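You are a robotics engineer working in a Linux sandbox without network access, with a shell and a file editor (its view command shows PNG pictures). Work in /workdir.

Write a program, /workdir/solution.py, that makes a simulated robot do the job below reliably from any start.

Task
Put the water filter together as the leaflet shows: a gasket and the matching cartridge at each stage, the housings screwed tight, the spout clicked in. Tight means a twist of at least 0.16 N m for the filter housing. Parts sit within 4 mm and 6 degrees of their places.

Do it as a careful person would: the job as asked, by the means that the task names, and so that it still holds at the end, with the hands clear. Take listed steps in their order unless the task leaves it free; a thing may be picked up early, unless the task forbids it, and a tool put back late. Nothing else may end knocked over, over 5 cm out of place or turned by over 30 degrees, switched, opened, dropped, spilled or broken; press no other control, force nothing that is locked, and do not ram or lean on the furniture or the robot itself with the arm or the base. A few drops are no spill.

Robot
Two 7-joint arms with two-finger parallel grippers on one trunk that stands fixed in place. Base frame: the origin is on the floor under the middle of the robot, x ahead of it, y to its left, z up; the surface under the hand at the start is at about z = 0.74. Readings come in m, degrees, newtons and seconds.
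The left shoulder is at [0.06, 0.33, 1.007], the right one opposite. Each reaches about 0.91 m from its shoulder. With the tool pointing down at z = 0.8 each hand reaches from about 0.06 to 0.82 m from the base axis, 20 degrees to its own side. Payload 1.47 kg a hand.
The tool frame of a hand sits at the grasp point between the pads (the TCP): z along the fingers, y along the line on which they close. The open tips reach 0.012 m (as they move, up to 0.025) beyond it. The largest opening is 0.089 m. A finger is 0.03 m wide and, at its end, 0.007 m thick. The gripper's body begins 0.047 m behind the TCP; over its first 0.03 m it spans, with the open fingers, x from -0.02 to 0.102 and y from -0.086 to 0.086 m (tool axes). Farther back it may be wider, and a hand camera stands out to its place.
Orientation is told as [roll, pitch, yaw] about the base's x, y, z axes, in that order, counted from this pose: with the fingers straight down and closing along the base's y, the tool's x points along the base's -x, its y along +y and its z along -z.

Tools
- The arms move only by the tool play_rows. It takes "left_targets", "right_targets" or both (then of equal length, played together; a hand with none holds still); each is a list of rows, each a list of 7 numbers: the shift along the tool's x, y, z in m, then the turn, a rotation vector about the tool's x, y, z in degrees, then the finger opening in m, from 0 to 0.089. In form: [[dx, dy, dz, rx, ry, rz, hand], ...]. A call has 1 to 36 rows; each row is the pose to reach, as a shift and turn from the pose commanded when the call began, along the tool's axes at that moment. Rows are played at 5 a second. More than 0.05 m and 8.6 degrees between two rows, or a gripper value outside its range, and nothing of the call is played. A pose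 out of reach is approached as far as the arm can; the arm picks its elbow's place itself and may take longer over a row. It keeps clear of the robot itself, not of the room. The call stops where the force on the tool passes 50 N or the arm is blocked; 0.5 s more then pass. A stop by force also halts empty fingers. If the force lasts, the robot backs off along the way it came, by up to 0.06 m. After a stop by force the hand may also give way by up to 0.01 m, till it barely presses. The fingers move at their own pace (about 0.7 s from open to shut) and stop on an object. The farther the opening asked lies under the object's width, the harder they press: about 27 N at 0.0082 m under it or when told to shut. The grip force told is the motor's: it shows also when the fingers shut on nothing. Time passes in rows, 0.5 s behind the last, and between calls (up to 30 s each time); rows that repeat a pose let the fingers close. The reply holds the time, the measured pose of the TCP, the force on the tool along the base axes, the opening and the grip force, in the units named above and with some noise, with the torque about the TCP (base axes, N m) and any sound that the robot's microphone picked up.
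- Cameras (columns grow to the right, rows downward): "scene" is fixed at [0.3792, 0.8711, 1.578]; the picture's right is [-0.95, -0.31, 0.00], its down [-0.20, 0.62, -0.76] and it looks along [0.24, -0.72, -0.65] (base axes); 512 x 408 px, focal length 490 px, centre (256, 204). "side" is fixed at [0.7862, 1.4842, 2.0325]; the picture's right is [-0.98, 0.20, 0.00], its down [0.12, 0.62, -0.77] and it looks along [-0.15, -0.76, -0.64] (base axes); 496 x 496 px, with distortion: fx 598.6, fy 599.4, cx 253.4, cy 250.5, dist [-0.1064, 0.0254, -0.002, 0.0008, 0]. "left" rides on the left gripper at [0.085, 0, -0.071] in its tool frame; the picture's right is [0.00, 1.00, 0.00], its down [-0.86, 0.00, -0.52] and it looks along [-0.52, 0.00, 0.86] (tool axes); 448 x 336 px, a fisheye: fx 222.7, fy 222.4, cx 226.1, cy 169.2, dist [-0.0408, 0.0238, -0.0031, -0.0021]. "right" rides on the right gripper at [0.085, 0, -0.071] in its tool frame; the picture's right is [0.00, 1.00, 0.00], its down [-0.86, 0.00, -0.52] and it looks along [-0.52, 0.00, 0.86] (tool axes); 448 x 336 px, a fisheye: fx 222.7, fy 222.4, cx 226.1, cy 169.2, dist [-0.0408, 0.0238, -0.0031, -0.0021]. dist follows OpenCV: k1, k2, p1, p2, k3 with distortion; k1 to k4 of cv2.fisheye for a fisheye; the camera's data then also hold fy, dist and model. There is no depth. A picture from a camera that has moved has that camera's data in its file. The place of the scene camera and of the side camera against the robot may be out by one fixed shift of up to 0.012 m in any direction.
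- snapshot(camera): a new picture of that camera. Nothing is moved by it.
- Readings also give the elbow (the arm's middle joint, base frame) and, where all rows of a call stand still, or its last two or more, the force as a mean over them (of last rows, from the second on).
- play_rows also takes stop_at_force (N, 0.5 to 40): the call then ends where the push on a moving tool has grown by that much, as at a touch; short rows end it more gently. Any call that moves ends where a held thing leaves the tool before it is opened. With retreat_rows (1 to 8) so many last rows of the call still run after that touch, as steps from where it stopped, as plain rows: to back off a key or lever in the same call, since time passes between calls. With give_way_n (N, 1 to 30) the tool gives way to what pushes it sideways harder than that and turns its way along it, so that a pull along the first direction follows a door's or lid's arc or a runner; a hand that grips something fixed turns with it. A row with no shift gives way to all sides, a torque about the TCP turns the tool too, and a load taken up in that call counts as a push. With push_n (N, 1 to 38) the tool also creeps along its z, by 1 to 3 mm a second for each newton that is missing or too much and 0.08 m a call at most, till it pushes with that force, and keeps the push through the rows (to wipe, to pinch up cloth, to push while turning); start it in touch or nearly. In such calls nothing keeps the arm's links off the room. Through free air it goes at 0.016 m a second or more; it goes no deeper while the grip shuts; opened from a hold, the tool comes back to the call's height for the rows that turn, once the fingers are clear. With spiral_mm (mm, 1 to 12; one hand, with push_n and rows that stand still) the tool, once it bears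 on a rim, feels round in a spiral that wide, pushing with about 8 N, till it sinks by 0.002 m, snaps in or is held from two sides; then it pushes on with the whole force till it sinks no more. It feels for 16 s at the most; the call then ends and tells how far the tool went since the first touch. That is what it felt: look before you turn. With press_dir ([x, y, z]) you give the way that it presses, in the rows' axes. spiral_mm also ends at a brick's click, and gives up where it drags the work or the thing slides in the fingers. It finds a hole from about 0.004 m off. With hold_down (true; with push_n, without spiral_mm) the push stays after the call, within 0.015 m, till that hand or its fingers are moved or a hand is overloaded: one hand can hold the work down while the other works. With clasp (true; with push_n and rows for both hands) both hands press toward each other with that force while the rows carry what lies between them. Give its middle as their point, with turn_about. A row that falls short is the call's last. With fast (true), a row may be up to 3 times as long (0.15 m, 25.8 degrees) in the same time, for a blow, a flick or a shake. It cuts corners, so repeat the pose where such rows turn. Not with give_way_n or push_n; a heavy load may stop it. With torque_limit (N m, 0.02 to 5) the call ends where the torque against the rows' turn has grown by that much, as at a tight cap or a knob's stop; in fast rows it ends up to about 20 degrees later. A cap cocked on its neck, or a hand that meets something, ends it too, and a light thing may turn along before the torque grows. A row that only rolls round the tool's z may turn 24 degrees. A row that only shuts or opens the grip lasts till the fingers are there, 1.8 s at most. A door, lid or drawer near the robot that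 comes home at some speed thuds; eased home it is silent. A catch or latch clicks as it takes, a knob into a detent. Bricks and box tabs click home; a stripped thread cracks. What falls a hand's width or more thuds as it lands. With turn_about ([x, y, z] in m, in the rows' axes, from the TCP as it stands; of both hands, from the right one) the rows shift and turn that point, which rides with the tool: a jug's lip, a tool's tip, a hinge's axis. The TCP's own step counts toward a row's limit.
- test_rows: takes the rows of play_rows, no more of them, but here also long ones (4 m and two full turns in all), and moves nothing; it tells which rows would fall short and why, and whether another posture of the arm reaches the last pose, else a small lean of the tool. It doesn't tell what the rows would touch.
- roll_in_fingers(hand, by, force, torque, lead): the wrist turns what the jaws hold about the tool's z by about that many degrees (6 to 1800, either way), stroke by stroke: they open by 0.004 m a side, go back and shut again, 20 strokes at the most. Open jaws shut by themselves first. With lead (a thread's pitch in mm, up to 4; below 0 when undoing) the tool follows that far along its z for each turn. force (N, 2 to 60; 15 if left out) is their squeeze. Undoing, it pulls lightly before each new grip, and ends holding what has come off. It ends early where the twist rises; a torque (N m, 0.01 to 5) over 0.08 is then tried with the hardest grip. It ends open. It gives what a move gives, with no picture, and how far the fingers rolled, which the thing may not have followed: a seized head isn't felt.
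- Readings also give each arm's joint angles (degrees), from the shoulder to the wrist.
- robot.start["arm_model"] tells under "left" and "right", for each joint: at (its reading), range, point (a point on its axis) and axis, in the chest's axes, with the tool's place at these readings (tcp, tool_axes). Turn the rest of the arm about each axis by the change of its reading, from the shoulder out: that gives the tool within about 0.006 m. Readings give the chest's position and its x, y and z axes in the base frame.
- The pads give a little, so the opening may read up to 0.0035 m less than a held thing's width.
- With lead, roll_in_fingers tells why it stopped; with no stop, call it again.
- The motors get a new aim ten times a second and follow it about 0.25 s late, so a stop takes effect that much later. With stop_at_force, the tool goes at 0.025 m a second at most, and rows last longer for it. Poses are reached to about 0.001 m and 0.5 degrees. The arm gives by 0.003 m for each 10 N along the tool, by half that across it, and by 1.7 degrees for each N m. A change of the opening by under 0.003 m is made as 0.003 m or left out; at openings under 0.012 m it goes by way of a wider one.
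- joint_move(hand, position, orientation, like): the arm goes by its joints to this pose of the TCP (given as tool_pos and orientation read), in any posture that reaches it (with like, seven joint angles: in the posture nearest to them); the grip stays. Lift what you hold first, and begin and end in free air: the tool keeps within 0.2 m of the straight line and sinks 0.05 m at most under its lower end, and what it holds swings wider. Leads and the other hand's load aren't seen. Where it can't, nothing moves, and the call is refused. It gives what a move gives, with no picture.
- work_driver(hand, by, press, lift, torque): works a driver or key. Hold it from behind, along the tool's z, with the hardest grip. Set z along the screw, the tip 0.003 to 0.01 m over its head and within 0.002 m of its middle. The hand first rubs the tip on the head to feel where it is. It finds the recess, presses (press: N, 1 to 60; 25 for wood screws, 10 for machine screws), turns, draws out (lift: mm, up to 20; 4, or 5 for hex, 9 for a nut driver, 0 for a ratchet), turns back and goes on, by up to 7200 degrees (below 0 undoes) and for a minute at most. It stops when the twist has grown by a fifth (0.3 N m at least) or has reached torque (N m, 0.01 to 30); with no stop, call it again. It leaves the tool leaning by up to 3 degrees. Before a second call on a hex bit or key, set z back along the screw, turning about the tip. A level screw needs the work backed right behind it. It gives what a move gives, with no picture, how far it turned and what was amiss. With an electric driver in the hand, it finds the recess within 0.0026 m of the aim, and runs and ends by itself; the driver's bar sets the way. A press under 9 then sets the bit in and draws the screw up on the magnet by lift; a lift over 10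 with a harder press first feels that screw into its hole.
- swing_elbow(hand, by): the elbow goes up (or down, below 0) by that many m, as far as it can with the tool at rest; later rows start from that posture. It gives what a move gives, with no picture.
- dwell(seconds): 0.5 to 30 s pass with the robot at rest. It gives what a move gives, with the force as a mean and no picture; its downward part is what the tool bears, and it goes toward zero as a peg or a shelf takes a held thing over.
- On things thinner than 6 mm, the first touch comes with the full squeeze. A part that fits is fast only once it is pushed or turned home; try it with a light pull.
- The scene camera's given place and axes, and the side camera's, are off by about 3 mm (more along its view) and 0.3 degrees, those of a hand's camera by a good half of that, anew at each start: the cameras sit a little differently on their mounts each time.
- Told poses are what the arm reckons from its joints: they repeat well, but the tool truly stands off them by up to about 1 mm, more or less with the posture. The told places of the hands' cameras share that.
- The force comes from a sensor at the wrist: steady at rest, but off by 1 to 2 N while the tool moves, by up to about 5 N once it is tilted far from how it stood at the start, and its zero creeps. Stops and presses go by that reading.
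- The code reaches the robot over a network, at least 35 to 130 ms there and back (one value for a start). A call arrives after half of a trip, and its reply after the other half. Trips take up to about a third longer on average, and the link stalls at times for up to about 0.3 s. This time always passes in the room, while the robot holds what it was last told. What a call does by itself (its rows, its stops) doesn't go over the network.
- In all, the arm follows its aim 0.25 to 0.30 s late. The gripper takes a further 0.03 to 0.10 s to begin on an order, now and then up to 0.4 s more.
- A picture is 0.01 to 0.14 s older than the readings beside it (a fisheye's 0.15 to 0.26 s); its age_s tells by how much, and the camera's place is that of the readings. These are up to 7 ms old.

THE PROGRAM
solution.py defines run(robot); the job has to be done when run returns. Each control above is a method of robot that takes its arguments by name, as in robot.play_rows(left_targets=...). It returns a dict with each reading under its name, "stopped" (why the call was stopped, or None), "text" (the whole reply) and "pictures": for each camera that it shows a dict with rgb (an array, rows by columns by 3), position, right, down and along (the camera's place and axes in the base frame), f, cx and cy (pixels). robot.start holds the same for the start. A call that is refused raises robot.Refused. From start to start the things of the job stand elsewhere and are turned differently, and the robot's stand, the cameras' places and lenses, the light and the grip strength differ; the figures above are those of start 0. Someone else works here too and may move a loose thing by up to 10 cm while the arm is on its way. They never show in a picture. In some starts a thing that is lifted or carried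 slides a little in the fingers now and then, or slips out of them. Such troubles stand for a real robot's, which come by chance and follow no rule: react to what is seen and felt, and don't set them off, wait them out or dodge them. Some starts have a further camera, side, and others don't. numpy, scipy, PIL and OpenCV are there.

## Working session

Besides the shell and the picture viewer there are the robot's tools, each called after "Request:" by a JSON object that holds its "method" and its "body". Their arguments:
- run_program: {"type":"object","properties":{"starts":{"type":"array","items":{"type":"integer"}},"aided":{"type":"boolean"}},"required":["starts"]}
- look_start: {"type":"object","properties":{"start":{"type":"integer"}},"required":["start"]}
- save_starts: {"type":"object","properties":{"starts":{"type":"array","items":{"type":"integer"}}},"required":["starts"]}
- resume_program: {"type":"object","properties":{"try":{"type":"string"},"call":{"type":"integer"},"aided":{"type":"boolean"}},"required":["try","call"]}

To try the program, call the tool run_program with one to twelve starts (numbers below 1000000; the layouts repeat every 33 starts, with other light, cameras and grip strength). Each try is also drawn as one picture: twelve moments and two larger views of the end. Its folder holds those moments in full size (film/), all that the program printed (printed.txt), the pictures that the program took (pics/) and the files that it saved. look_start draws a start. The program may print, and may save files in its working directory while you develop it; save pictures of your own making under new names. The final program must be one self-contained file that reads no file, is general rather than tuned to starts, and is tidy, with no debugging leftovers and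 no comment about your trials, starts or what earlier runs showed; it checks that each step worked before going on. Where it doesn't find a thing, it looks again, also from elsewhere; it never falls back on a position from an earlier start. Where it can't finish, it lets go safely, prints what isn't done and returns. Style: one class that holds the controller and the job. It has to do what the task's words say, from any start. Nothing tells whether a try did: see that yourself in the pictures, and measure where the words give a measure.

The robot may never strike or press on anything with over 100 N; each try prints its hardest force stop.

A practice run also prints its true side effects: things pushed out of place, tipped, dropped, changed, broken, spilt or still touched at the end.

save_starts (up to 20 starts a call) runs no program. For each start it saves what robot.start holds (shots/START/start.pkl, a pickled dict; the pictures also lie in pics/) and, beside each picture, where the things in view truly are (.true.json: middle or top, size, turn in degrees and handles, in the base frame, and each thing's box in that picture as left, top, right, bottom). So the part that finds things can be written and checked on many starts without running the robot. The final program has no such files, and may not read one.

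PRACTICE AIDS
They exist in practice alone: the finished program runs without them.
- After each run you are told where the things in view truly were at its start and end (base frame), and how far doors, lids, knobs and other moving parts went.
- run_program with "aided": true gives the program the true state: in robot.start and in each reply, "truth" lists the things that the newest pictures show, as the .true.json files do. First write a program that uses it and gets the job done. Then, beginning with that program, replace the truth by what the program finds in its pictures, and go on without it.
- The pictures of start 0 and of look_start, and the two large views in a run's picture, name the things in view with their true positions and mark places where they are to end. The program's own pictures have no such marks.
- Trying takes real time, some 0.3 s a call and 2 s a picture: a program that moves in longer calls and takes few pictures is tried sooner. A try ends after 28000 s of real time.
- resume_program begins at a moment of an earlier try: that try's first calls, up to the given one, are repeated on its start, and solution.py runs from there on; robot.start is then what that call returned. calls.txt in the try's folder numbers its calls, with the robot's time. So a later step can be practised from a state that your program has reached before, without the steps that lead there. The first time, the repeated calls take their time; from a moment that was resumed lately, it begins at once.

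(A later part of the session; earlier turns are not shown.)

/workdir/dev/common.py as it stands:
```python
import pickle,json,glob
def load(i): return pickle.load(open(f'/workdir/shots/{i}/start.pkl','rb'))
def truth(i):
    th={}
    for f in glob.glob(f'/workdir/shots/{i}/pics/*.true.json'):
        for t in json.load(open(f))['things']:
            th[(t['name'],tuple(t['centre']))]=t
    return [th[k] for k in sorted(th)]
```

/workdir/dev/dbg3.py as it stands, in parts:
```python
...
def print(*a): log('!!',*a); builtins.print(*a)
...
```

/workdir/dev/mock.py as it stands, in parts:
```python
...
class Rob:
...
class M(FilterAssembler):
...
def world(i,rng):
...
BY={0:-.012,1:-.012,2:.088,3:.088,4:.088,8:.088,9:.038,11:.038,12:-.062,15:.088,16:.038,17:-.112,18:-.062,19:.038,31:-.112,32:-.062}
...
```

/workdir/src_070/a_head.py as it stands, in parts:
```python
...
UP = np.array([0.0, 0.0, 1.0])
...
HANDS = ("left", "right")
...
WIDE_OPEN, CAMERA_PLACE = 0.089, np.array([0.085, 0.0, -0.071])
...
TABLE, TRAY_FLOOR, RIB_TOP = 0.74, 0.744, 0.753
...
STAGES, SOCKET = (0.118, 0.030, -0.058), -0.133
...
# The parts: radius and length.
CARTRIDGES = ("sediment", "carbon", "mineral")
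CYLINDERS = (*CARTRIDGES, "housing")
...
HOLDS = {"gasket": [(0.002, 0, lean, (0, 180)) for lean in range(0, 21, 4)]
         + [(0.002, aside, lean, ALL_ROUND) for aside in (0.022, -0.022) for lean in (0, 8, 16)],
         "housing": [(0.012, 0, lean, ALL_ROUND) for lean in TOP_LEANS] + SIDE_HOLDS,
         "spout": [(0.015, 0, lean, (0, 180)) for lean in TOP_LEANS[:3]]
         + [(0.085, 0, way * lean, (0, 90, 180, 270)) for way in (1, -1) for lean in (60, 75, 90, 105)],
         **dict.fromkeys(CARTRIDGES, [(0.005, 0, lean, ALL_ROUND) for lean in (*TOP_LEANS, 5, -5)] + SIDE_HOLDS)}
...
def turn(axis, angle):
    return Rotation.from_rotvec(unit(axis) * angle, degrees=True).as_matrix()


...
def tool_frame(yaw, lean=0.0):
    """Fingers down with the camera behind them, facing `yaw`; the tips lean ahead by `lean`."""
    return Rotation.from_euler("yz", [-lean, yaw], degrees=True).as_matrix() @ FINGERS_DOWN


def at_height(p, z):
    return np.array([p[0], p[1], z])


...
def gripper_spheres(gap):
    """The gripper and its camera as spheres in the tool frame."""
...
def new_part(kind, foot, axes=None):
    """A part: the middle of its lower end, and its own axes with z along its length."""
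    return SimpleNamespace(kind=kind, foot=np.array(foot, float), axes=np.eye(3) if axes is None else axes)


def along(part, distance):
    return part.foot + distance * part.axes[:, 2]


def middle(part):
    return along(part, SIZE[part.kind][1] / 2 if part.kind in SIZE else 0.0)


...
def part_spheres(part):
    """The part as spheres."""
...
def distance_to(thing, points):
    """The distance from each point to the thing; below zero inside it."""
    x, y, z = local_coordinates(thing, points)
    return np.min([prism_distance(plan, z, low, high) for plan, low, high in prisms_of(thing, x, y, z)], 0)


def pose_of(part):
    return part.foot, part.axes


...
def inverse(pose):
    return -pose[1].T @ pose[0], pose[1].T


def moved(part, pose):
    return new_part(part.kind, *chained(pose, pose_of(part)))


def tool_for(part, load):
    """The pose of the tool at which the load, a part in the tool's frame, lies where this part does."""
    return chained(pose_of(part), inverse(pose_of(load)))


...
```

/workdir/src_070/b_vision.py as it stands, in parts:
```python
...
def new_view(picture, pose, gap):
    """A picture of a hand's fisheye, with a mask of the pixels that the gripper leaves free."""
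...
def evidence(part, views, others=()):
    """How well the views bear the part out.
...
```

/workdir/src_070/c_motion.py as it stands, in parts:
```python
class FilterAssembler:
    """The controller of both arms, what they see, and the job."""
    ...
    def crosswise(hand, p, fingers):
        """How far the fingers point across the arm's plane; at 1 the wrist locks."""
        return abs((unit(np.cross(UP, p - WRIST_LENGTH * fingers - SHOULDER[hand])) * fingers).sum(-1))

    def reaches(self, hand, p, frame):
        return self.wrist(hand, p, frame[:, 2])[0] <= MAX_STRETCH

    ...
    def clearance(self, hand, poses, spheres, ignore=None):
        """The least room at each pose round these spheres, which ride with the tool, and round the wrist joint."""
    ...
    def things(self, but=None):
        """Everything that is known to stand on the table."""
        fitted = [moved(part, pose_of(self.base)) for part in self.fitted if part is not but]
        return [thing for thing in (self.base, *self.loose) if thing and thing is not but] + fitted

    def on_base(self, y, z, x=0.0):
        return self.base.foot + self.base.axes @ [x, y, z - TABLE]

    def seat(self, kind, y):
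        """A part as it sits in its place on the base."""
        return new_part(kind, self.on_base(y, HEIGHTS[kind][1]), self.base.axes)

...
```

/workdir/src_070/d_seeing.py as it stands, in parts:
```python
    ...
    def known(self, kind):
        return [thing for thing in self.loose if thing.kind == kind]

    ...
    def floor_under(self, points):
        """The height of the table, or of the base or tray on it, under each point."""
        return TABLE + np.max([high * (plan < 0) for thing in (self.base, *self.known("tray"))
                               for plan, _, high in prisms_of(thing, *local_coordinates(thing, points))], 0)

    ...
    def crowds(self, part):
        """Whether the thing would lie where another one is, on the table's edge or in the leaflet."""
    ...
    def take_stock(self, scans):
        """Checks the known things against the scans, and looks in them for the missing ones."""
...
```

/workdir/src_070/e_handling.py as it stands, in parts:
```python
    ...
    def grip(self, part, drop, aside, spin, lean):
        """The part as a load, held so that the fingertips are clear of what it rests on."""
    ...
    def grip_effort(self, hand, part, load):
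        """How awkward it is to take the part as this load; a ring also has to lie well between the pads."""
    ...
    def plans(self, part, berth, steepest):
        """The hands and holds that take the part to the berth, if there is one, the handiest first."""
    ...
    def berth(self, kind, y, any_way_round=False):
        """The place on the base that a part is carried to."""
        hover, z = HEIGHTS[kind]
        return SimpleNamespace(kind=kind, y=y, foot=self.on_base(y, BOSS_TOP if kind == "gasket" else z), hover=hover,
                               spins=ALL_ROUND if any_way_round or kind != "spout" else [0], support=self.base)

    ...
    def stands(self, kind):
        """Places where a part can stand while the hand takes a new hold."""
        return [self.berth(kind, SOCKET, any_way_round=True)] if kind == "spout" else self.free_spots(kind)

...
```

View /workdir/view/v1.png

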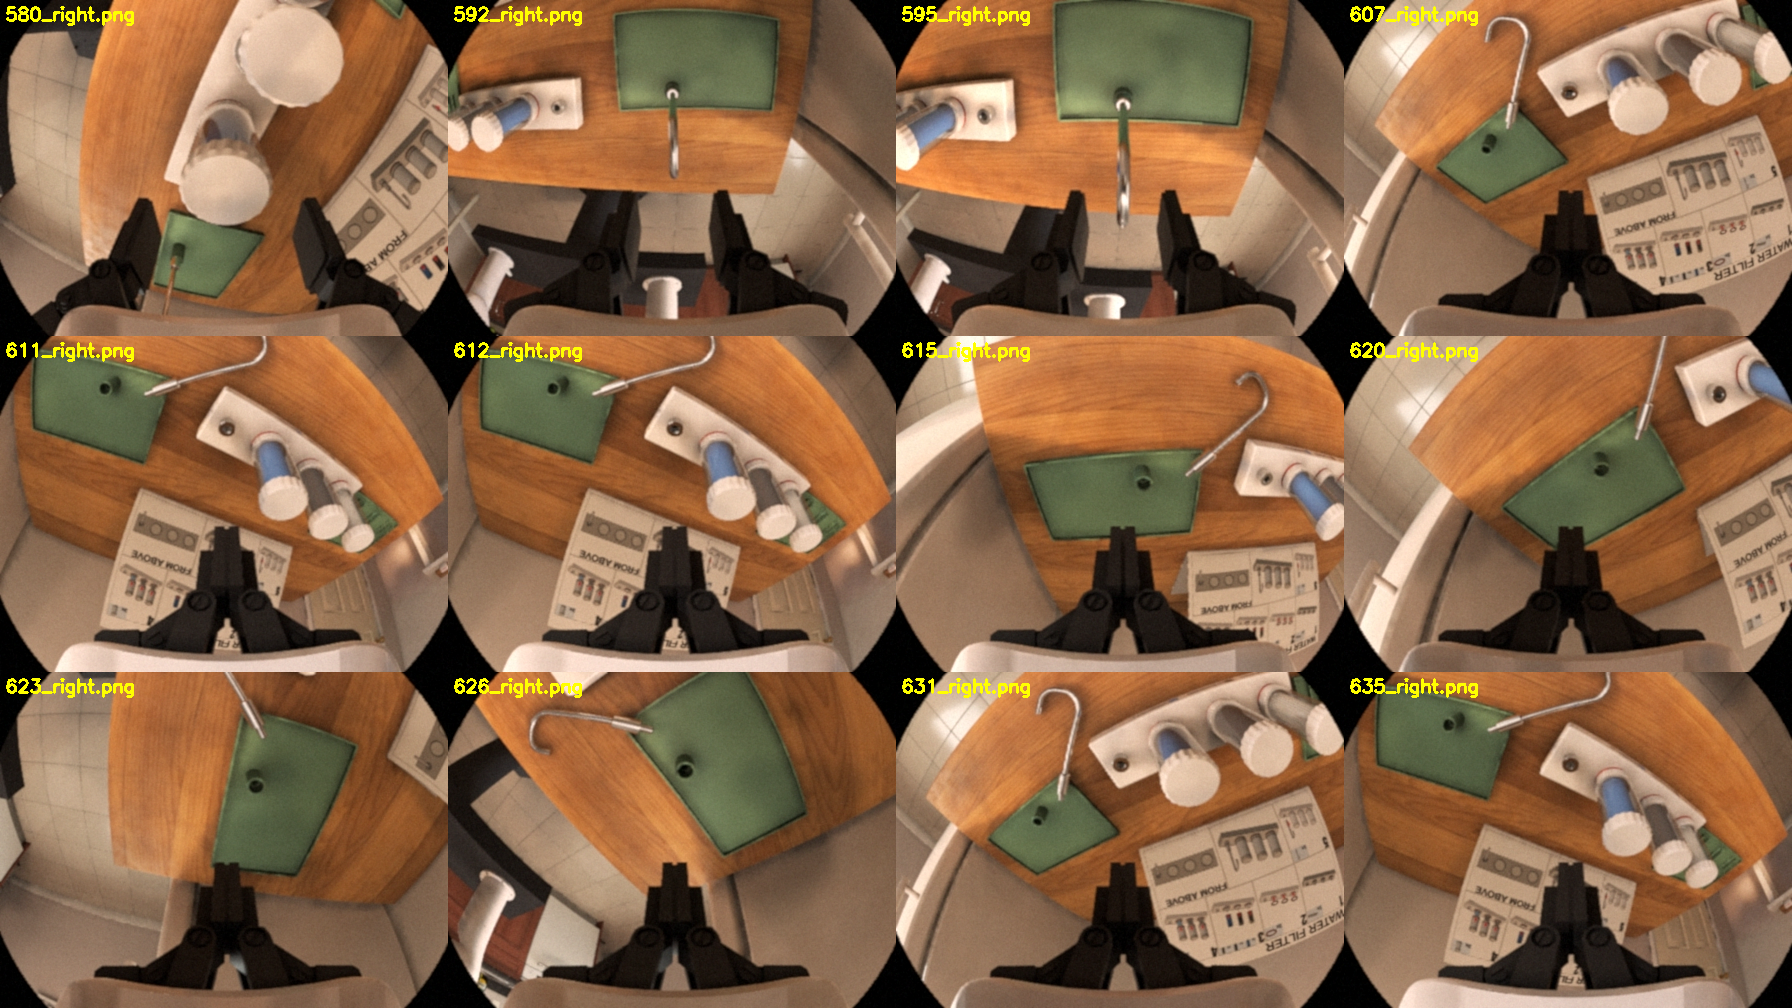

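```bash
cd /workdir; cat dev/mock.py | head -90; cat dev/mk2.sh; ls shots | head -50 | tr '\n' ' '
```

```text
import sys,time,glob; sys.path.insert(0,'/workdir/dev')
import common
exec(''.join(open(f).read() for f in sorted(glob.glob('/workdir/src/[a-f]_*.py'))))
np.set_printoptions(precision=3,suppress=True,linewidth=220)
def has_cap_at_foot(*a): return False
def wrapped(a): return (a+180)%360-180
class Rob:
    class Refused(Exception): pass
    def __init__(s,st):
        s.start={k:v for k,v in st.items() if k!='pictures'}; s.r=dict(s.start); s.t=0
    def test_rows(s,**k): return {'text':'ok'}
    def play_rows(s,**k):
        h='left' if 'left_targets' in k else 'right'; R=np.array(k[h+'_targets']); assert len(R)<=36
        d=np.diff(np.vstack([np.zeros(7),R]),axis=0); assert np.linalg.norm(d[:,:3],axis=1).max()<0.05
        rot=Rotation.from_rotvec(np.vstack([np.zeros(3),R[:,3:6]]),degrees=True); assert np.degrees((rot[:-1].inv()*rot[1:]).magnitude()).max()<8.6
        c=s.c; p,F=c.pose(h); tw=c.twist_now(h)
        for row in R:
            q=p+F@row[:3]; G=F@Rotation.from_rotvec(row[3:6],degrees=True).as_matrix(); tw+=wrapped(c.twist(h,q,G)-tw)
        s.set(h,q,G,tw); s.t+=0.2*len(R)+0.8
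        g=R[-1,6]; w={v[1]:v[2] for v in OPENINGS.values()}; s.r[h+'_finger_gap']=0.054 if g==0.0335 and abs(q[0]-0.645)<0.02 and q[2]<0.825 and c.load[h] and abs(q[1]-c.table_middle)<0.14 else w.get(g,g); s.r[h+'_finger_force']=(3 if g==0.0335 else 20)*(g in w)
        return dict(s.r,stopped=None,text='',time_s=s.t,heard='snap')
    def set(s,h,q,G,tw):
        s.r[h+'_tool_pos']=q; s.r[h+'_orientation']=Rotation.from_matrix(G@FINGERS_DOWN).as_euler('xyz',degrees=True); s.r[h+'_joint angles']=[0,0,0,90,0,65,(tw-180)*(1 if h=='left' else -1)]
    def roll_in_fingers(s,**k): s.t+=80; return dict(s.r,stopped='the twist at the wrist rose to the torque asked for',text='',**{'fingers rolled':1080})
class M(FilterAssembler):
    def look(s,h): return 1
    def check_base(s,h): return [1]
    def touch(s,h,level):
        s.shift(h,(level-s.held(h).foot[2])*UP); return 0.
    def locate(s,p,v): return True
    def inspect_load(s,h): return True
    def load_has_shifted(s,h,v): return False
    def seen_at(s,k,y,v): return s.seat(k,y)
    def sits(s,p,y): return True
    def survey(s): s.cartridges=list(CARTRIDGES)
    def lower(s,h,z,*a,**k):
        kind=s.load[h].kind; return super().lower(h,max(z,TABLE if z<TABLE else HEIGHTS[kind][1]),*a,**k)
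    def close_on(s,h,kind,p,F):
        s.out.append('%s%s:%d'%('W' if kind==WALL else kind[0],h[0].upper(),angle_between(F[:,2],-UP))); super().close_on(h,kind,p,F)
    def set_down(s,h): s.out.append('RELAY(%d)'%angle_between(s.load[h].axes[:,2],-UP)); super().set_down(h)
    def travel(s,h,p,F,**k):
        ok=super().travel(h,p,F,**k)
        if not ok: s.out.append('x')
        return ok
def world(i,rng):
    T=common.truth(i); out=[]
    for t in T:
        n=t['name']; c=np.array(t['centre'],float); k=next((k for k in SIZE if k in n),None)
        if k=='spout':
            p=new_part(k,at_height(c,0.743)+0.031*heading(t['yaw']+90),turn(UP,t['yaw']+90)@turn([0,-1,0],2)); ax=turn(UP,t['yaw']+90); out+=[p,new_part('tray',p.foot-ax@SPOUT_HOLDER,ax)]
        elif k=='gasket': out.append(new_part(k,at_height(c,RIB_TOP),turn(UP,t['yaw']+90)))
        elif k and t['tilt']<45: out.append(new_part(k,at_height(c,TRAY_FLOOR)))
        elif k: out.append(('L',k,c,t['yaw']))
    G=[p for p in out if getattr(p,'kind','')=='gasket']; m=np.mean([g.foot for g in G],0); out.append(new_part('tray',at_height(m,TABLE)+G[0].axes@[0.038,0,0],G[0].axes))
    P=[p for p in out if not isinstance(p,tuple)]
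    for _,k,c,yaw in [p for p in out if isinstance(p,tuple)]:
        for _ in range(500):
            ax=turn(UP,rng.uniform(0,360) if len(sys.argv)>2 else yaw)@turn([0,-1,0],90); p=new_part(k,c-ax[:,2]*0.0605,ax); sp=part_spheres(p)
            if len(sys.argv)<3 or all((distance_to(q,sp[:,:3])-sp[:,3]).min()>(-0.003 if q.kind=='tray' else 0.003) for q in P): break
        P.append(p)
    return P
BY={0:-.012,1:-.012,2:.088,3:.088,4:.088,8:.088,9:.038,11:.038,12:-.062,15:.088,16:.038,17:-.112,18:-.062,19:.038,31:-.112,32:-.062}
if __name__=='__main__':
  for i in eval(sys.argv[1]):
    rng=np.random.default_rng(i+1000*int(sys.argv[2]) if len(sys.argv)>2 else i)
    r=Rob(common.load(i)); c=M(r); r.c=c; c.out=[]; c.loose=world(i,rng); c.table_middle=BY.get(i,-.012); c.base=new_part('base',[.645,c.table_middle,TABLE])
    L=[round(bearing(p.axes[:,2])) for p in c.loose if lean_of(p)>45]
    t=time.process_time()
    try: c.assemble()
    except RuntimeError as e: c.out.append('FAIL '+str(e))
    print(i,L,'t %d cpu %d'%(r.t,time.process_time()-t),*c.out,flush=True)
#!/bin/bash
cd /workdir/dev; (python3 -W ignore mock.py "list($1)[::2]" $2 > /tmp/m0a.txt & python3 -W ignore mock.py "list($1)[1::2]" $2 > /tmp/m0b.txt; wait); cat /tmp/m0a.txt /tmp/m0b.txt | grep -v "put together" | cut -c1-220
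0 1 10 11 12 13 14 15 16 17 18 19 2 20 21 22 23 24 25 26 27 28 29 3 30 31 32 4 5 6 7 8 9 
```

```bash
cd /workdir/dev; cat > q40.py <<'E'
import sys,json,glob; sys.argv=sys.argv[:1]
from mock import *
def picview(run,n,gap=0.0):
    f=glob.glob(f'/workdir/runs/{run}/pics/{n:03d}_*.png')[0]; p=json.load(open(f[:-3]+'json')); p['rgb']=cv2.imread(f)[...,::-1].copy()
    C=np.array([p['right'],p['down'],p['along']]).T; K=np.array([[0,1,0],[-0.8572,0,-0.515],[-0.515,0,0.8572]]).T
    F=Rotation.from_matrix(C@K.T).as_matrix(); return new_view(p,(np.array(p['position'])-F@CAMERA_PLACE,F),gap)
if __name__=='__main__':
    r=Rob(common.load(23)); c=FilterAssembler(r); r.c=c
    c.table_middle=-.012; c.base=new_part('base',[.643,-.013,TABLE],turn(UP,-1))
    ax=turn(UP,4); c.loose=[new_part('tray',[0.691,-0.378,TABLE],ax),new_part('tray',[0.70,0.31,TABLE])]
    c.fitted=[moved(c.seat('housing',y),inverse(pose_of(c.base))) for y in STAGES]+[moved(c.seat(k,y),inverse(pose_of(c.base))) for y,k in zip(STAGES,CARTRIDGES)]+[moved(c.seat('gasket',y),inverse(pose_of(c.base))) for y in STAGES]
    for ns in ((615,620,623,626),(640,643,646)):
        V=[picview('071_start386',n) for n in ns]
        c.loose=[t for t in c.loose if t.kind=='tray']
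        c.take_stock([(V,np.array([0.445,-0.562]),np.array([0.86,-0.162]))])
        for s in c.known('spout'):
            print(s.foot,s.axes,evidence(s,V,c.things(s)))
            for goal,st in [(c.berth('spout',SOCKET),26),(c.stands('spout')[0],110),(None,110)]:
                print(len(c.plans(s,goal,st)))
            for drop,aside,lean,spins in HOLDS['spout']:
                for spin in spins:
                    _,cl,fi=s.axes[2]@tool_frame(spin,lean)
                    if fi<-0.68 and abs(cl)<0.3:
                        load=c.grip(s,drop,aside,spin,lean); p,F=tool_for(s,load)
                        for h in HANDS:
                            poses=[(p,F)]
                            print(lean,spin,h,p,'cross %.2f'%c.crosswise(h,p,F[:,2]),c.reaches(h,p,F),'room',c.clearance(h,poses,gripper_spheres(0.04),s),c.grip_effort(h,s,load))
E
python3 -W ignore q40.py
```

```text
[ 0.655 -0.27   0.763] [[ 0.72   0.053 -0.692]
 [ 0.694 -0.096  0.714]
 [-0.029 -0.994 -0.106]] (np.float64(0.993006993006993), np.float64(0.4473714587864428), np.float64(0.8143623091293103))
0
0
0
60 90 left [ 0.576 -0.187  0.77 ] cross 0.04 True room [-0.011] inf
60 90 right [ 0.576 -0.187  0.77 ] cross 0.58 True room [-0.011] inf
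75 90 left [ 0.579 -0.191  0.773] cross 0.04 True room [-0.009] inf
75 90 right [ 0.579 -0.191  0.773] cross 0.35 True room [-0.009] inf
90 90 left [ 0.583 -0.195  0.774] cross 0.03 False room [-0.011] inf
90 90 right [ 0.583 -0.195  0.774] cross 0.11 True room [-0.011] inf
105 90 left [ 0.587 -0.199  0.774] cross 0.02 False room [-0.01] inf
105 90 right [ 0.587 -0.199  0.774] cross 0.11 True room [-0.01] inf
-60 270 left [ 0.576 -0.187  0.77 ] cross 0.04 True room [-0.011] inf
-60 270 right [ 0.576 -0.187  0.77 ] cross 0.58 True room [-0.011] inf
-75 270 left [ 0.579 -0.191  0.773] cross 0.04 True room [-0.009] inf
-75 270 right [ 0.579 -0.191  0.773] cross 0.35 True room [-0.009] inf
-90 270 left [ 0.583 -0.195  0.774] cross 0.03 False room [-0.011] inf
-90 270 right [ 0.583 -0.195  0.774] cross 0.11 True room [-0.011] inf
-105 270 left [ 0.587 -0.199  0.774] cross 0.02 False room [-0.01] inf
-105 270 right [ 0.587 -0.199  0.774] cross 0.11 True room [-0.01] inf
[ 0.654 -0.271  0.763] [[ 0.727  0.039 -0.686]
 [ 0.685 -0.111  0.72 ]
 [-0.048 -0.993 -0.107]] (np.float64(0.993006993006993), np.float64(0.48867682873225604), np.float64(0.7824638892575854))
0
0
0
60 90 left [ 0.576 -0.188  0.77 ] cross 0.07 True room [-0.01] inf
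60 90 right [ 0.576 -0.188  0.77 ] cross 0.58 True room [-0.01] inf
75 90 left [ 0.579 -0.191  0.773] cross 0.06 True room [-0.01] inf
75 90 right [ 0.579 -0.191  0.773] cross 0.36 True room [-0.01] inf
90 90 left [ 0.583 -0.195  0.774] cross 0.05 False room [-0.011] inf
90 90 right [ 0.583 -0.195  0.774] cross 0.12 True room [-0.011] inf
105 90 left [ 0.587 -0.199  0.774] cross 0.04 False room [-0.009] inf
105 90 right [ 0.587 -0.199  0.774] cross 0.10 True room [-0.009] inf
-60 270 left [ 0.576 -0.188  0.77 ] cross 0.07 True room [-0.01] inf
-60 270 right [ 0.576 -0.188  0.77 ] cross 0.58 True room [-0.01] inf
-75 270 left [ 0.579 -0.191  0.773] cross 0.06 True room [-0.01] inf
-75 270 right [ 0.579 -0.191  0.773] cross 0.36 True room [-0.01] inf
-90 270 left [ 0.583 -0.195  0.774] cross 0.05 False room [-0.011] inf
-90 270 right [ 0.583 -0.195  0.774] cross 0.12 True room [-0.011] inf
-105 270 left [ 0.587 -0.199  0.774] cross 0.04 False room [-0.009] inf
-105 270 right [ 0.587 -0.199  0.774] cross 0.10 True room [-0.009] inf
```

```bash
cd /workdir/runs; python3 - <<'E'
import glob,re,os,collections
rows=collections.defaultdict(list)
for d in sorted(glob.glob('0[3-7]*_start*')):
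    f=d+'/printed.txt'
    if not os.path.exists(f): continue
    t=open(f).read(); n=int(d.split('start')[1])
    if n<300: continue
    s=re.findall(r"the (\w+) slipped|(held thing left)",t)
    rows[d[:3]].append('%d:%s'%(n,''.join((a[:2] if a else 'X')+',' for a,b in s)))
for k,v in rows.items():
    if len(v)>3: print(k,sum(not x.endswith(':') for x in v),'/',len(v),' '.join(v))
E
```

```text
045 6 / 11 300:mi, 301: 302: 303: 304:ho, 305: 306:ca, 307:ca,ca, 308: 309:ca, 310:mi,ca,
049 2 / 12 311: 312: 313: 314: 315:mi,se,ho, 316:ho, 317: 318: 319: 320: 321: 322:
050 6 / 12 323: 324:X,se, 325: 326: 327:mi,ho, 328:ca, 329: 330: 331:mi, 332:sp, 333:mi,se, 334:
057 4 / 12 335:X, 336: 337: 338: 339:mi, 340: 341: 342:sp, 343: 344: 345:ga, 358:
059 4 / 12 346: 347:se,se, 348:se, 349: 350:mi,mi, 351:se, 352: 353: 354: 355: 356: 357:
060 4 / 12 359:se, 360: 361: 362:se, 363:se, 364: 365:mi, 366: 367: 368: 369: 370:
070 4 / 12 371: 372:ca,se, 373: 374: 375: 376: 377: 378:se,se, 379:ca, 380: 393: 400:ga,
071 10 / 12 381:mi,se,ho, 382:mi, 383: 384:mi,ca, 385:X, 386:mi,sp, 387:mi,ca, 388:ca,ca,se, 389:X,se, 390: 391:ca,ca, 392:se,
```

```bash
cd /workdir/dev; cat > q41.py <<'E'
import sys; A=sys.argv[1:]; sys.argv=sys.argv[:1]
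from mock import *
import mock
def scene(i,kind,rng):
    r=Rob(common.load(i)); c=M(r); r.c=c; c.out=[]; c.loose=world(i,rng); c.table_middle=BY.get(i,-.012); c.base=new_part('base',[.645,c.table_middle,TABLE])
    order=['gasket','mineral','carbon','sediment','housing','spout']; done=order[:order.index(kind)]
    Y=dict(zip(CARTRIDGES,STAGES))
    for k in done:
        for y in ([Y[k]] if k in Y else STAGES): c.fitted.append(moved(c.seat(k,y),inverse(pose_of(c.base))))
    src=c.known(kind)[0]; c.loose=[t for t in c.loose if t.kind not in done and t is not src]
    return r,c,src,Y.get(kind,SOCKET if kind=='spout' else STAGES[0])
def drop(c,kind,src,y,rng):
    dst=c.on_base(y,TABLE)
    for _ in range(2000):
        t=rng.uniform(); way=[src.foot,np.array([0.55,src.foot[1],0]),np.array([0.55,dst[1],0]),dst]
        k=int(t*3); f=way[k]+(way[k+1]-way[k])*(t*3-k)
        if kind=='spout': f=src.foot+(dst-src.foot)*t
        f=at_height(f,0)+np.r_[rng.normal(0,0.02 if kind=='spout' else 0.035,2),0]
        best=None; yaw=turn(UP,rng.uniform(0,360)); w=rng.choice([1,-1])
        for tilt in (range(70,112,2) if kind!='gasket' else [0]):
            ax=yaw@(turn([w,0,0],tilt) if kind=='spout' else turn([0,-1,0],tilt))
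            p=new_part(kind,f,ax)
            if kind!='spout': p.foot=f-at_height(middle(new_part(kind,0*UP,ax)),0)
            sp=part_spheres(p); lift=(c.floor_under(sp[:,:3])+sp[:,3]-sp[:,2]).max(); p.foot=p.foot+lift*UP
            if best is None or middle(p)[2]<middle(best)[2]: best=p
        sp=part_spheres(best)
        if all((distance_to(t,sp[:,:3])-sp[:,3]).min()>-0.002 for t in c.things()) and not c.crowds(best):
            if kind in CARTRIDGES and best.axes[1,2]>0: best=new_part(kind,along(best,0.095),best.axes*[1,-1,-1])
            return best
def level(c,p,y):
    for n,(g,st) in enumerate([(c.berth(p.kind,y),26)]+[(s,110) for s in c.stands(p.kind)[:2]]+[(None,110)]):
        if c.plans(p,g,st): return 'none' if g is None else 'direct' if n==0 else 'stand'
    return 'FAIL'
if __name__=='__main__':
    kind=A[0]; N=int(A[1])
    if len(A)>2: exec(A[2],vars(mock))
    import collections; R=collections.Counter()
    for n in range(N):
        rng=np.random.default_rng(n); r,c,src,y=scene(n%33,kind,rng); p=drop(c,kind,src,y,rng); c.loose.append(p)
        l=level(c,p,y); R[l]+=1
        if l=='FAIL': print(n,'mid',middle(p)-[0,c.table_middle,0],'axis',p.axes[:,2],flush=True)
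    print(kind,R)
E
nproc; (time python3 -W ignore q41.py spout 150 > /tmp/a.txt) 2>&1 | grep real & python3 -W ignore q41.py spout 150 'HOLDS["spout"]+=[(d, 0, way * lean, (0, 90, 180, 270)) for d in (0.055,0.115) for way in (1, -1) for lean in (60, 75, 90, 105)]' > /tmp/b.txt; wait; cat /tmp/a.txt /tmp/b.txt
```

```text
2
real	0m19.995s
4 mid [ 0.731 -0.09   0.749] axis [ 0.431  0.902 -0.035]
8 mid [ 0.584 -0.138  0.77 ] axis [-0.598  0.752 -0.276]
9 mid [ 0.743 -0.17   0.749] axis [ 0.984  0.172 -0.035]
12 mid [ 0.59  -0.192  0.755] axis [-0.898  0.427 -0.105]
13 mid [ 0.673 -0.126  0.787] axis [ 0.937  0.068 -0.342]
23 mid [ 0.716 -0.263  0.756] axis [ 0.654 -0.754 -0.07 ]
24 mid [ 0.663 -0.163  0.778] axis [-0.039  0.97   0.242]
27 mid [ 0.745 -0.119  0.767] axis [ 0.868  0.433 -0.242]
32 mid [ 0.76  -0.084  0.763] axis [ 0.863  0.475 -0.174]
46 mid [ 0.607 -0.085  0.79 ] axis [-0.686  0.714 -0.139]
49 mid [ 0.588 -0.092  0.776] axis [-0.728  0.594 -0.342]
52 mid [ 0.68  -0.081  0.784] axis [ 0.52   0.808 -0.276]
57 mid [ 0.738 -0.099  0.768] axis [ 0.818  0.522 -0.242]
62 mid [ 0.707 -0.233  0.756] axis [ 0.929 -0.363 -0.07 ]
63 mid [ 0.732 -0.218  0.756] axis [ 0.513  0.852 -0.105]
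66 mid [ 0.586 -0.087  0.776] axis [-0.717  0.608 -0.342]
67 mid [ 0.614 -0.136  0.779] axis [-0.528  0.849  0.   ]
70 mid [ 0.759 -0.212  0.755] axis [ 0.972  0.212 -0.105]
80 mid [ 0.592 -0.107  0.781] axis [-0.56   0.828 -0.035]
84 mid [ 0.737 -0.241  0.756] axis [ 0.989 -0.141  0.035]
86 mid [ 0.708 -0.121  0.77 ] axis [ 0.69   0.669 -0.276]
95 mid [ 0.708 -0.107  0.77 ] axis [ 0.655  0.703 -0.276]
103 mid [ 0.709 -0.186  0.756] axis [ 0.766  0.635 -0.105]
105 mid [ 0.678 -0.056  0.781] axis [-0.042  0.999 -0.035]
113 mid [ 0.721 -0.213  0.757] axis [ 0.28  -0.958 -0.07 ]
114 mid [ 0.706 -0.114  0.78 ] axis [ 0.625  0.78  -0.035]
122 mid [ 0.7   -0.155  0.768] axis [0.536 0.809 0.242]
124 mid [ 0.732 -0.19   0.749] axis [ 0.999 -0.012 -0.035]
127 mid [ 0.681 -0.112  0.78 ] axis [ 0.475  0.877 -0.07 ]
128 mid [ 0.671 -0.133  0.779] axis [0.568 0.823 0.   ]
134 mid [ 0.733 -0.113  0.77 ] axis [ 0.944  0.181 -0.276]
135 mid [ 0.61  -0.133  0.779] axis [-0.639  0.769  0.   ]
136 mid [ 0.703 -0.199  0.755] axis [ 0.718  0.688 -0.105]
138 mid [ 0.605 -0.107  0.779] axis [-0.485  0.872 -0.07 ]
139 mid [ 0.584 -0.161  0.752] axis [-0.448  0.891 -0.07 ]
141 mid [ 0.742 -0.13   0.768] axis [ 0.89   0.386 -0.242]
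142 mid [ 0.607 -0.366  0.749] axis [-0.244 -0.969 -0.035]
spout Counter({'stand': 102, 'FAIL': 37, 'none': 11})
4 mid [ 0.731 -0.09   0.749] axis [ 0.431  0.902 -0.035]
9 mid [ 0.743 -0.17   0.749] axis [ 0.984  0.172 -0.035]
13 mid [ 0.673 -0.126  0.787] axis [ 0.937  0.068 -0.342]
52 mid [ 0.68  -0.081  0.784] axis [ 0.52   0.808 -0.276]
57 mid [ 0.738 -0.099  0.768] axis [ 0.818  0.522 -0.242]
67 mid [ 0.614 -0.136  0.779] axis [-0.528  0.849  0.   ]
86 mid [ 0.708 -0.121  0.77 ] axis [ 0.69   0.669 -0.276]
95 mid [ 0.708 -0.107  0.77 ] axis [ 0.655  0.703 -0.276]
105 mid [ 0.678 -0.056  0.781] axis [-0.042  0.999 -0.035]
124 mid [ 0.732 -0.19   0.749] axis [ 0.999 -0.012 -0.035]
127 mid [ 0.681 -0.112  0.78 ] axis [ 0.475  0.877 -0.07 ]
128 mid [ 0.671 -0.133  0.779] axis [0.568 0.823 0.   ]
134 mid [ 0.733 -0.113  0.77 ] axis [ 0.944  0.181 -0.276]
135 mid [ 0.61  -0.133  0.779] axis [-0.639  0.769  0.   ]
138 mid [ 0.605 -0.107  0.779] axis [-0.485  0.872 -0.07 ]
139 mid [ 0.584 -0.161  0.752] axis [-0.448  0.891 -0.07 ]
142 mid [ 0.607 -0.366  0.749] axis [-0.244 -0.969 -0.035]
spout Counter({'stand': 121, 'FAIL': 17, 'none': 12})
```

```bash
cd /workdir/dev; (python3 -W ignore q41.py spout 150 'HOLDS["spout"]=HOLDS["spout"][:3]+[(d, 0, way * lean, ALL_ROUND) for d in (0.085,0.065,0.105,0.045,0.12) for way in (1, -1) for lean in (45,60, 75, 90, 105)]' > /tmp/a.txt;  python3 -W ignore q41.py mineral 150 > /tmp/c.txt;  python3 -W ignore q41.py gasket 100 > /tmp/e.txt) & (python3 -W ignore q41.py spout 150 'OPENINGS["spout"]=(0.03,0,0.009);HOLDS["spout"]=HOLDS["spout"][:3]+[(d, 0, way * lean, ALL_ROUND) for d in (0.085,0.065,0.105,0.045,0.12) for way in (1, -1) for lean in (45,60, 75, 90, 105)]' > /tmp/b.txt; python3 -W ignore q41.py sediment 150 > /tmp/d.txt; python3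 -W ignore q41.py housing 100 > /tmp/f.txt); wait; cat /tmp/[a-f].txt
```

```text
4 mid [ 0.731 -0.09   0.749] axis [ 0.431  0.902 -0.035]
9 mid [ 0.743 -0.17   0.749] axis [ 0.984  0.172 -0.035]
52 mid [ 0.68  -0.081  0.784] axis [ 0.52   0.808 -0.276]
105 mid [ 0.678 -0.056  0.781] axis [-0.042  0.999 -0.035]
124 mid [ 0.732 -0.19   0.749] axis [ 0.999 -0.012 -0.035]
127 mid [ 0.681 -0.112  0.78 ] axis [ 0.475  0.877 -0.07 ]
142 mid [ 0.607 -0.366  0.749] axis [-0.244 -0.969 -0.035]
spout Counter({'stand': 132, 'none': 11, 'FAIL': 7})
4 mid [ 0.731 -0.09   0.749] axis [ 0.431  0.902 -0.035]
9 mid [ 0.743 -0.17   0.749] axis [ 0.984  0.172 -0.035]
52 mid [ 0.68  -0.081  0.784] axis [ 0.52   0.808 -0.276]
95 mid [ 0.708 -0.107  0.77 ] axis [ 0.655  0.703 -0.276]
105 mid [ 0.678 -0.056  0.781] axis [-0.042  0.999 -0.035]
124 mid [ 0.732 -0.19   0.749] axis [ 0.999 -0.012 -0.035]
127 mid [ 0.681 -0.112  0.78 ] axis [ 0.475  0.877 -0.07 ]
128 mid [ 0.671 -0.133  0.779] axis [0.568 0.823 0.   ]
142 mid [ 0.607 -0.366  0.749] axis [-0.244 -0.969 -0.035]
spout Counter({'stand': 128, 'none': 13, 'FAIL': 9})
124 mid [ 0.564 -0.097  0.758] axis [-0.012 -1.    -0.   ]
mineral Counter({'stand': 145, 'direct': 2, 'none': 2, 'FAIL': 1})
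124 mid [0.564 0.079 0.758] axis [-0.012 -1.    -0.   ]
sediment Counter({'stand': 141, 'none': 8, 'FAIL': 1})
20 mid [0.608 0.307 0.746] axis [0. 0. 1.]
gasket Counter({'direct': 99, 'FAIL': 1})
housing Counter({'stand': 97, 'none': 3})
```

```bash
cd /workdir; for r in 070_start393 070_start400; do echo == $r; grep -nE "fit_housing|STRAIGHTEN|SWING|grip right housing|grip left housing|TRAVEL|travel ok|SET DOWN" runs/$r/log.txt | cut -c1-200 | tail -22; done; ls dev | tr '\n' ' '
```

```text
== 070_start393
105:371/251 fit_housing(0,) cpu 32
108:   388/266 grip right housing lean 18 twist 194 gap 0.0576 27.6 miss [-0.4 0.2 0.8] Fz 0.4
120:   447/297 grip left housing lean 0 twist 270 gap 0.0571 27.6 miss [-0.3 0.3 0.3] Fz 1.1
123:520/299 fit_housing(1,) cpu 37
126:   535/312 grip right housing lean 21 twist 207 gap 0.0571 27.8 miss [0.1 -0.4 0.1] Fz 0.4
127:   536/313 SET DOWN
132:   568/330 SWING from right J[50, -17, -4, 144, -120, 36, -46] [460.8 -18.2 1040.4] [ 0.9  0.2 -0.3]
133:   568/330 STRAIGHTEN right J[55, 15, -3, 146, -138, 59, -12] J[50, -17, -4, 144, -120, 36, -46]
136:   582/343 grip right housing lean 10 twist 338 gap 0.0576 28.0 miss [-0.3 0.0 0.5] Fz 0.6
148:   634/373 grip left housing lean 0 twist 269 gap 0.0576 27.3 miss [-1.1 0.6 -0.2] Fz 2.0
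151:705/375 fit_housing(2,) cpu 42
152:   711/379 SWING from right J[110, 44, -142, 133, 25, 85, 106] [359.8 -420.6 1039.4] [ 0. -0. -1.]
153:   715/380 STRAIGHTEN right J[110, 44, -142, 133, 25, 85, 106] J[-17, -32, 0, 134, 0, 78, 133]
155:   723/386 SWING from right J[-1, -14, -10, 131, -5, 33, 6] [554.0 -434.8 1039.7] [ 0.5 -0.1 -0.9]
156:   724/387 STRAIGHTEN right J[-1, 9, -9, 131, 4, 9, -1] J[-16, -32, 0, 134, 0, 77, 1]
158:   738/397 grip right housing lean 29 twist 178 gap 0.0559 27.7 miss [0.5 0.5 -0.7] Fz 0.4
159:   739/398 SET DOWN
164:   778/415 SWING from right J[29, -15, 9, 137, 109, 6, 70] [482.2 -41.7 1040.2] [ 0.6  0.6 -0.5]
165:   781/416 STRAIGHTEN right J[17, 5, 14, 140, 156, 26, 13] J[-28, -33, 8, 134, 5, 78, 144]
168:   795/429 grip right housing lean 0 twist 24 gap 0.0581 27.9 miss [-0.0 0.2 0.4] Fz 0.3
180:   845/460 grip right housing lean 0 twist 270 gap 0.0571 28.3 miss [-0.3 -0.1 0.2] Fz 0.8
== 070_start400
2:   5/3 STRAIGHTEN left J[108, -36, -85, 100, -36, 84, -151] J[-12, -25, -10, 128, -4, 75, -145]
121:474/332 fit_housing(0,) cpu 40
124:   493/347 grip right housing lean 10 twist 242 gap 0.0579 28.5 miss [-0.0 -0.6 0.3] Fz 0.0
125:   494/348 SET DOWN
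132:   529/371 grip left housing lean 0 twist 320 gap 0.0573 28.4 miss [0.2 -0.2 0.5] Fz 1.5
137:   537/377 SET DOWN
144:   564/398 grip left housing lean 0 twist 335 gap 0.0573 27.8 miss [1.2 0.3 -0.4] Fz 1.0
156:   610/428 grip left housing lean 0 twist 269 gap 0.0576 27.4 miss [0.5 0.0 0.9] Fz 0.1
159:681/430 fit_housing(1,) cpu 48
162:   699/445 grip right housing lean 18 twist 186 gap 0.0579 27.8 miss [0.2 -0.3 -0.6] Fz 0.7
174:   757/478 grip left housing lean 0 twist 270 gap 0.0576 27.7 miss [0.9 0.5 0.8] Fz 0.6
177:830/480 fit_housing(2,) cpu 51
180:   848/495 grip right housing lean 14 twist 170 gap 0.0576 28.0 miss [-0.1 -0.5 -0.5] Fz 0.9
181:   849/496 SET DOWN
186:   881/512 SWING from right J[5, -17, 44, 147, -131, 47, 157] [463.5 -14.3 1040.3] [ 1.   0.2 -0. ]
187:   881/512 STRAIGHTEN right J[15, 41, 35, 145, -151, 101, 161] J[5, -17, 44, 147, -131, 47, 157]
190:   899/527 grip left housing lean 0 twist 320 gap 0.0579 27.6 miss [0.0 -0.5 -0.6] Fz 0.5
202:   943/557 grip left housing lean 0 twist 269 gap 0.0576 27.7 miss [0.8 -0.6 0.4] Fz 0.5
206:   1022/563 SWING from right J[-101, -15, 71, 108, -165, -76, 163] [359.1 -419.4 1040.6] [ 0. -0. -1.]
207:   1026/564 STRAIGHTEN right J[-101, -15, 71, 108, -165, -76, 163] J[-16, -32, 0, 134, 0, 77, 1]
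_j.py _resume.py al.py all.pkl cam.py colstat.py common.py dbg.py dbg2.py dbg3.py ds.py e1.py ed.py exp1.py exp10.py exp11.py exp12.py exp2.py exp3.py exp4.py exp5.py exp6.py exp7.py exp8.py exp9.py final.py fk.py g1.py g2.py hs.pkl hs2.pkl hs3.npy hs4.pkl hs5.npy lg.sh lib0.py lint.py m2.py m3.py m4.py m5.py m6.py m6.sh mk.sh mk2.sh mkds.py mock.py mont.py pm.py probe.py pv.py q1.py q10.py q11.py q12.py q13.py q14.py q15.py q16.py q17.py q18.pkl q18.py q19.py q2.py q20.py q21.py q22.py q22_042.pkl q22_043.pkl q22_044.pkl q22b.py q23.py q24.py q25.py q26.py q27.py q28.py q29.py q3.py q30.py q31.py q32.py q33.py q34.py q35.py q36.py q37.py q38.py q4.py q40.py q41.py q5.py q6.py q7.py q8.py q9.pkl q9.py rs.py s1.py s2.py s3.py s4.py survey.py sv.pkl sv.py t1.py t2.py t3.py t4.py t5.py t6.py t7.py t8.py up.py vw.py x1.py x2.py x3.py x4.py x5.py x6.py x61.py x63.py x7.py x8.py z1.py 
```

View /workdir/runs/071_start381/film.png

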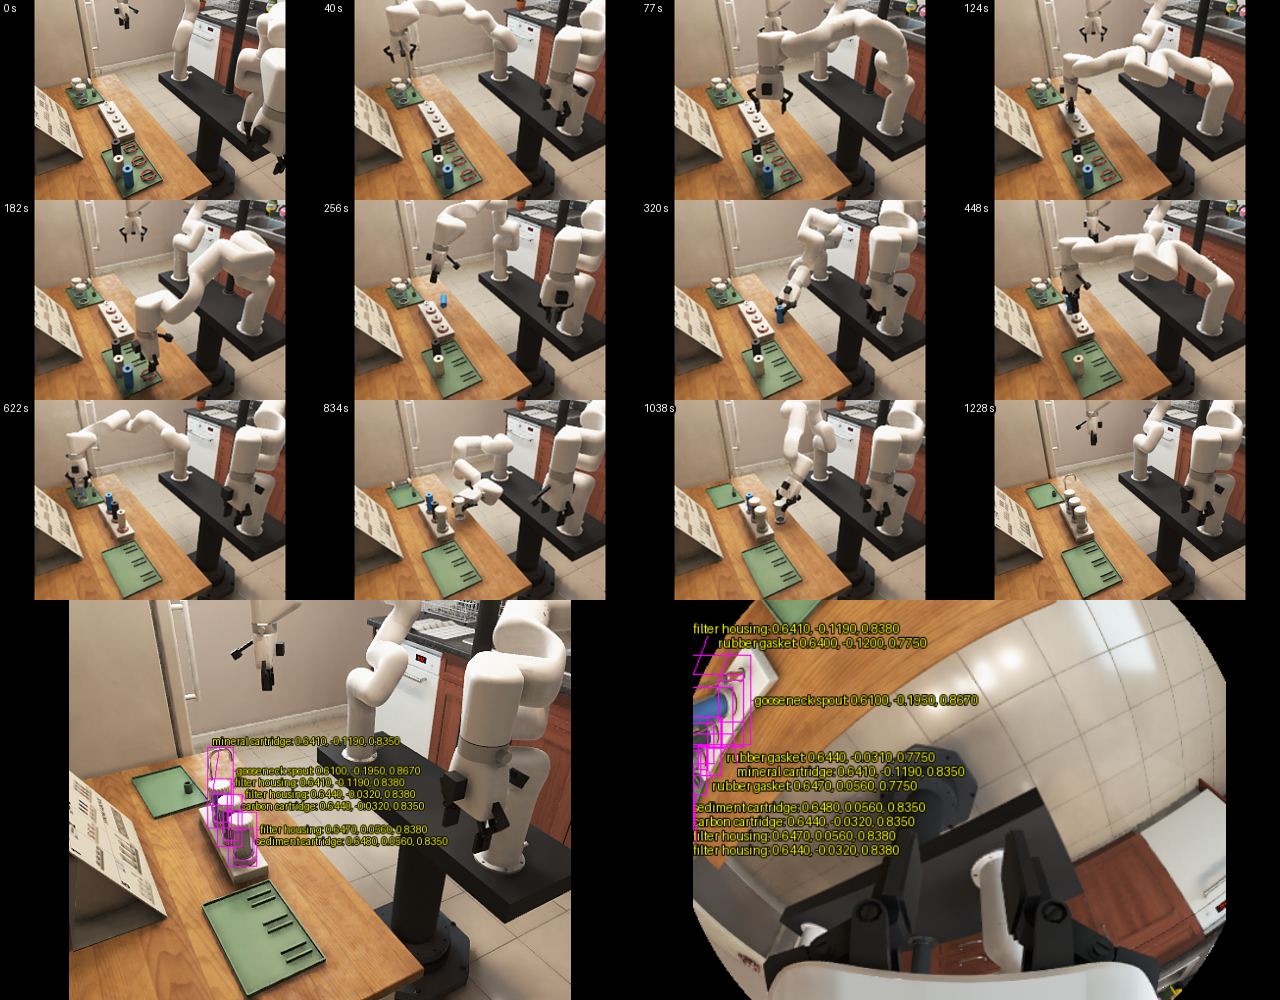

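```bash
cd /workdir/dev; cat ed.py; for f in $(ls -t exp*.py x*.py | head -4); do echo "== $f"; head -40 $f | cut -c1-220; done; cat lg.sh
```

```text
def sub(path, old, new, count=1):
    s=open(path).read()
    assert old in s, (path, old[:70])
    open(path,'w').write(s.replace(old,new,count))
def between(path, a, b, new):
    s=open(path).read(); i=s.index(a); j=s.index(b,i) if b else len(s)
    open(path,'w').write(s[:i]+new+s[j:])
A,B,C,D,E,F=['/workdir/src/'+n for n in('a_head.py','b_vision.py','c_motion.py','d_seeing.py','e_handling.py','f_job.py')]
== x63.py
class X(Dbg):
    def fr(s):
        p,F=s.pose('right'); b=s.bulk('right'); P=p+b[:,:3]@F.T; g=(P[:,1]-b[:,3]); i=g.argmin()
        inward=s.wrist('right',p,F[:,2])[1]; j=p-WRIST_LENGTH*F[:,2]+WRIST_OFFSET*inward; w=j-WRIST_BULGE*np.cross(F[:,2],inward)
        return 'p %s grip %d at x %d z %d; bulge %s F %s %s'%(mm(p),1000*(g[i]-s.table_middle+0.575),1000*P[i,0],1000*P[i,2],mm(w-[0,s.table_middle-0.575,0]),s.readings['right_wrist_force'],s.J('right'))
    def experiment(s):
        s.opening['right']=0.02; F=tool_frame(-90)
        print(s.travel('right',np.array([0.688,-0.43,0.98]),F))
        for p in ([0.688,-0.476,0.985],[0.688,-0.476,0.9],[0.62,-0.476,0.9],[0.62,-0.476,0.85],[0.52,-0.457,0.896]):
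            s.glide('right',np.array(p),step=0.02,rest=2); print(s.fr())
== x61.py


def run(robot):
    s = FilterAssembler(robot)
    s.table_middle = -0.012
    for p in ([0.5, -0.40, 1.0], [0.53, -0.474, 0.9], [0.56, -0.474, 0.9]):
        p = np.array(p)
        frames = [tool_frame(yaw) for yaw in range(0, 360, 15)]
        room = [s.clearance("right", [(p, f)], gripper_spheres(0.02))[0] if 30 < s.twist("right", p, f) < 330 else -1 for f in frames]
        s.opening["right"] = 0.02
        print(p, max(room), s.travel("right", p, frames[int(np.argmax(room))]), s.readings["right_wrist_force"], s.readings["right_elbow"])
== x8.py
class X(Dbg):
    NSTEPS=1
    def command(s,name,**k):
        r=super().command(name,**k)
        if name!='snapshot' and s.ncall<462: log('      ',name,mm(s.pose('right')[0]),s.J('right'),s.readings['right_elbow'])
        return r
    def experiment(s):
        s.aim={k:s.pose(k) for k in HANDS}; s.opening['right']=0.075; s.assemble()
== x7.py

class X(Dbg):
    n=0; per={}
    def hover(s,hand,berth,*a):
        if not s.n: s.rng=np.random.default_rng(int(s.robot.start['pictures']['left']['rgb'].sum()))
        if berth.kind=='housing' and s.per.get(berth.y,0)<1+(berth.y==STAGES[0]):
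            rng=s.rng; c=rng.choice(list('CCCL')); s.n+=1; s.per[berth.y]=s.per.get(berth.y,0)+1
            p={'C':s.on_base(berth.y,0.906,-rng.uniform(0.008,0.05)),'L':s.on_base(berth.y,rng.uniform(0.77,0.80),-0.12)}[c]
            for _,frame in s.placements(hand,s.load[hand],berth,32)[:4]:
                if s.travel(hand,*s.upright_at(hand,p,frame)): break
            else: log('   CANNOT',c); return False
            before=[t['centre'] for t in s.robot.snapshot(camera='scene').get('truth',[]) if 'cartr' in t['name'] or abs(t['centre'][1]-s.table_middle)>0.2 or t['centre'][2]<0.7 or abs(t['centre'][2]-0.842)<0.005]; s.nca
            at=s.held(hand).foot; s.last_seen=at; s.load[hand]=None; s.set_fingers(hand,0.066); s.command('dwell',seconds=4.0)
            T=s.robot.snapshot(camera='scene').get('truth',[])
            log('   DROP',c,mm(at),'->',[(t['name'][:3],[int(1000*v) for v in t['centre']],t['tilt']) for t in T if ('housing' in t['name'] or 'cartr' in t['name']) and not any(np.linalg.norm(np.subtract(t['centre'],o))<
            raise RuntimeError('dropped')
        return super().hover(hand,berth,*a)
    def search(s,kind,near):
        try: super().search(kind,near)
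        finally:
            if s.missing(kind): log('   LOST'); COUNT[kind]-=s.missing(kind)
    def fit_housing(s,i):
        if COUNT['housing']>i: super().fit_housing(i); log('   FITTED',i)
    def steps(s): S=super().steps(); return S[:1]+S[4:7]+S[7:13:2]
def print(*a): log('!!',*a)
def run(robot):
    s=X(robot); go(s,s.assemble)
#!/bin/bash
for d in $(ls -dt /workdir/runs/* | head -${1:-1} | tac); do echo $d; sed -e 's/ t [0-9.]* p//' -e 's/stop stopped in row/STOP/' -e 's/array(//g' -e 's/  */ /g' -e 's/(left hand): the force on the tool changed by as much.*/force/' -e 's/(right hand): the force on the tool changed by as much.*/force/' $d/log.txt | cut -c1-${2:-220}; done
```

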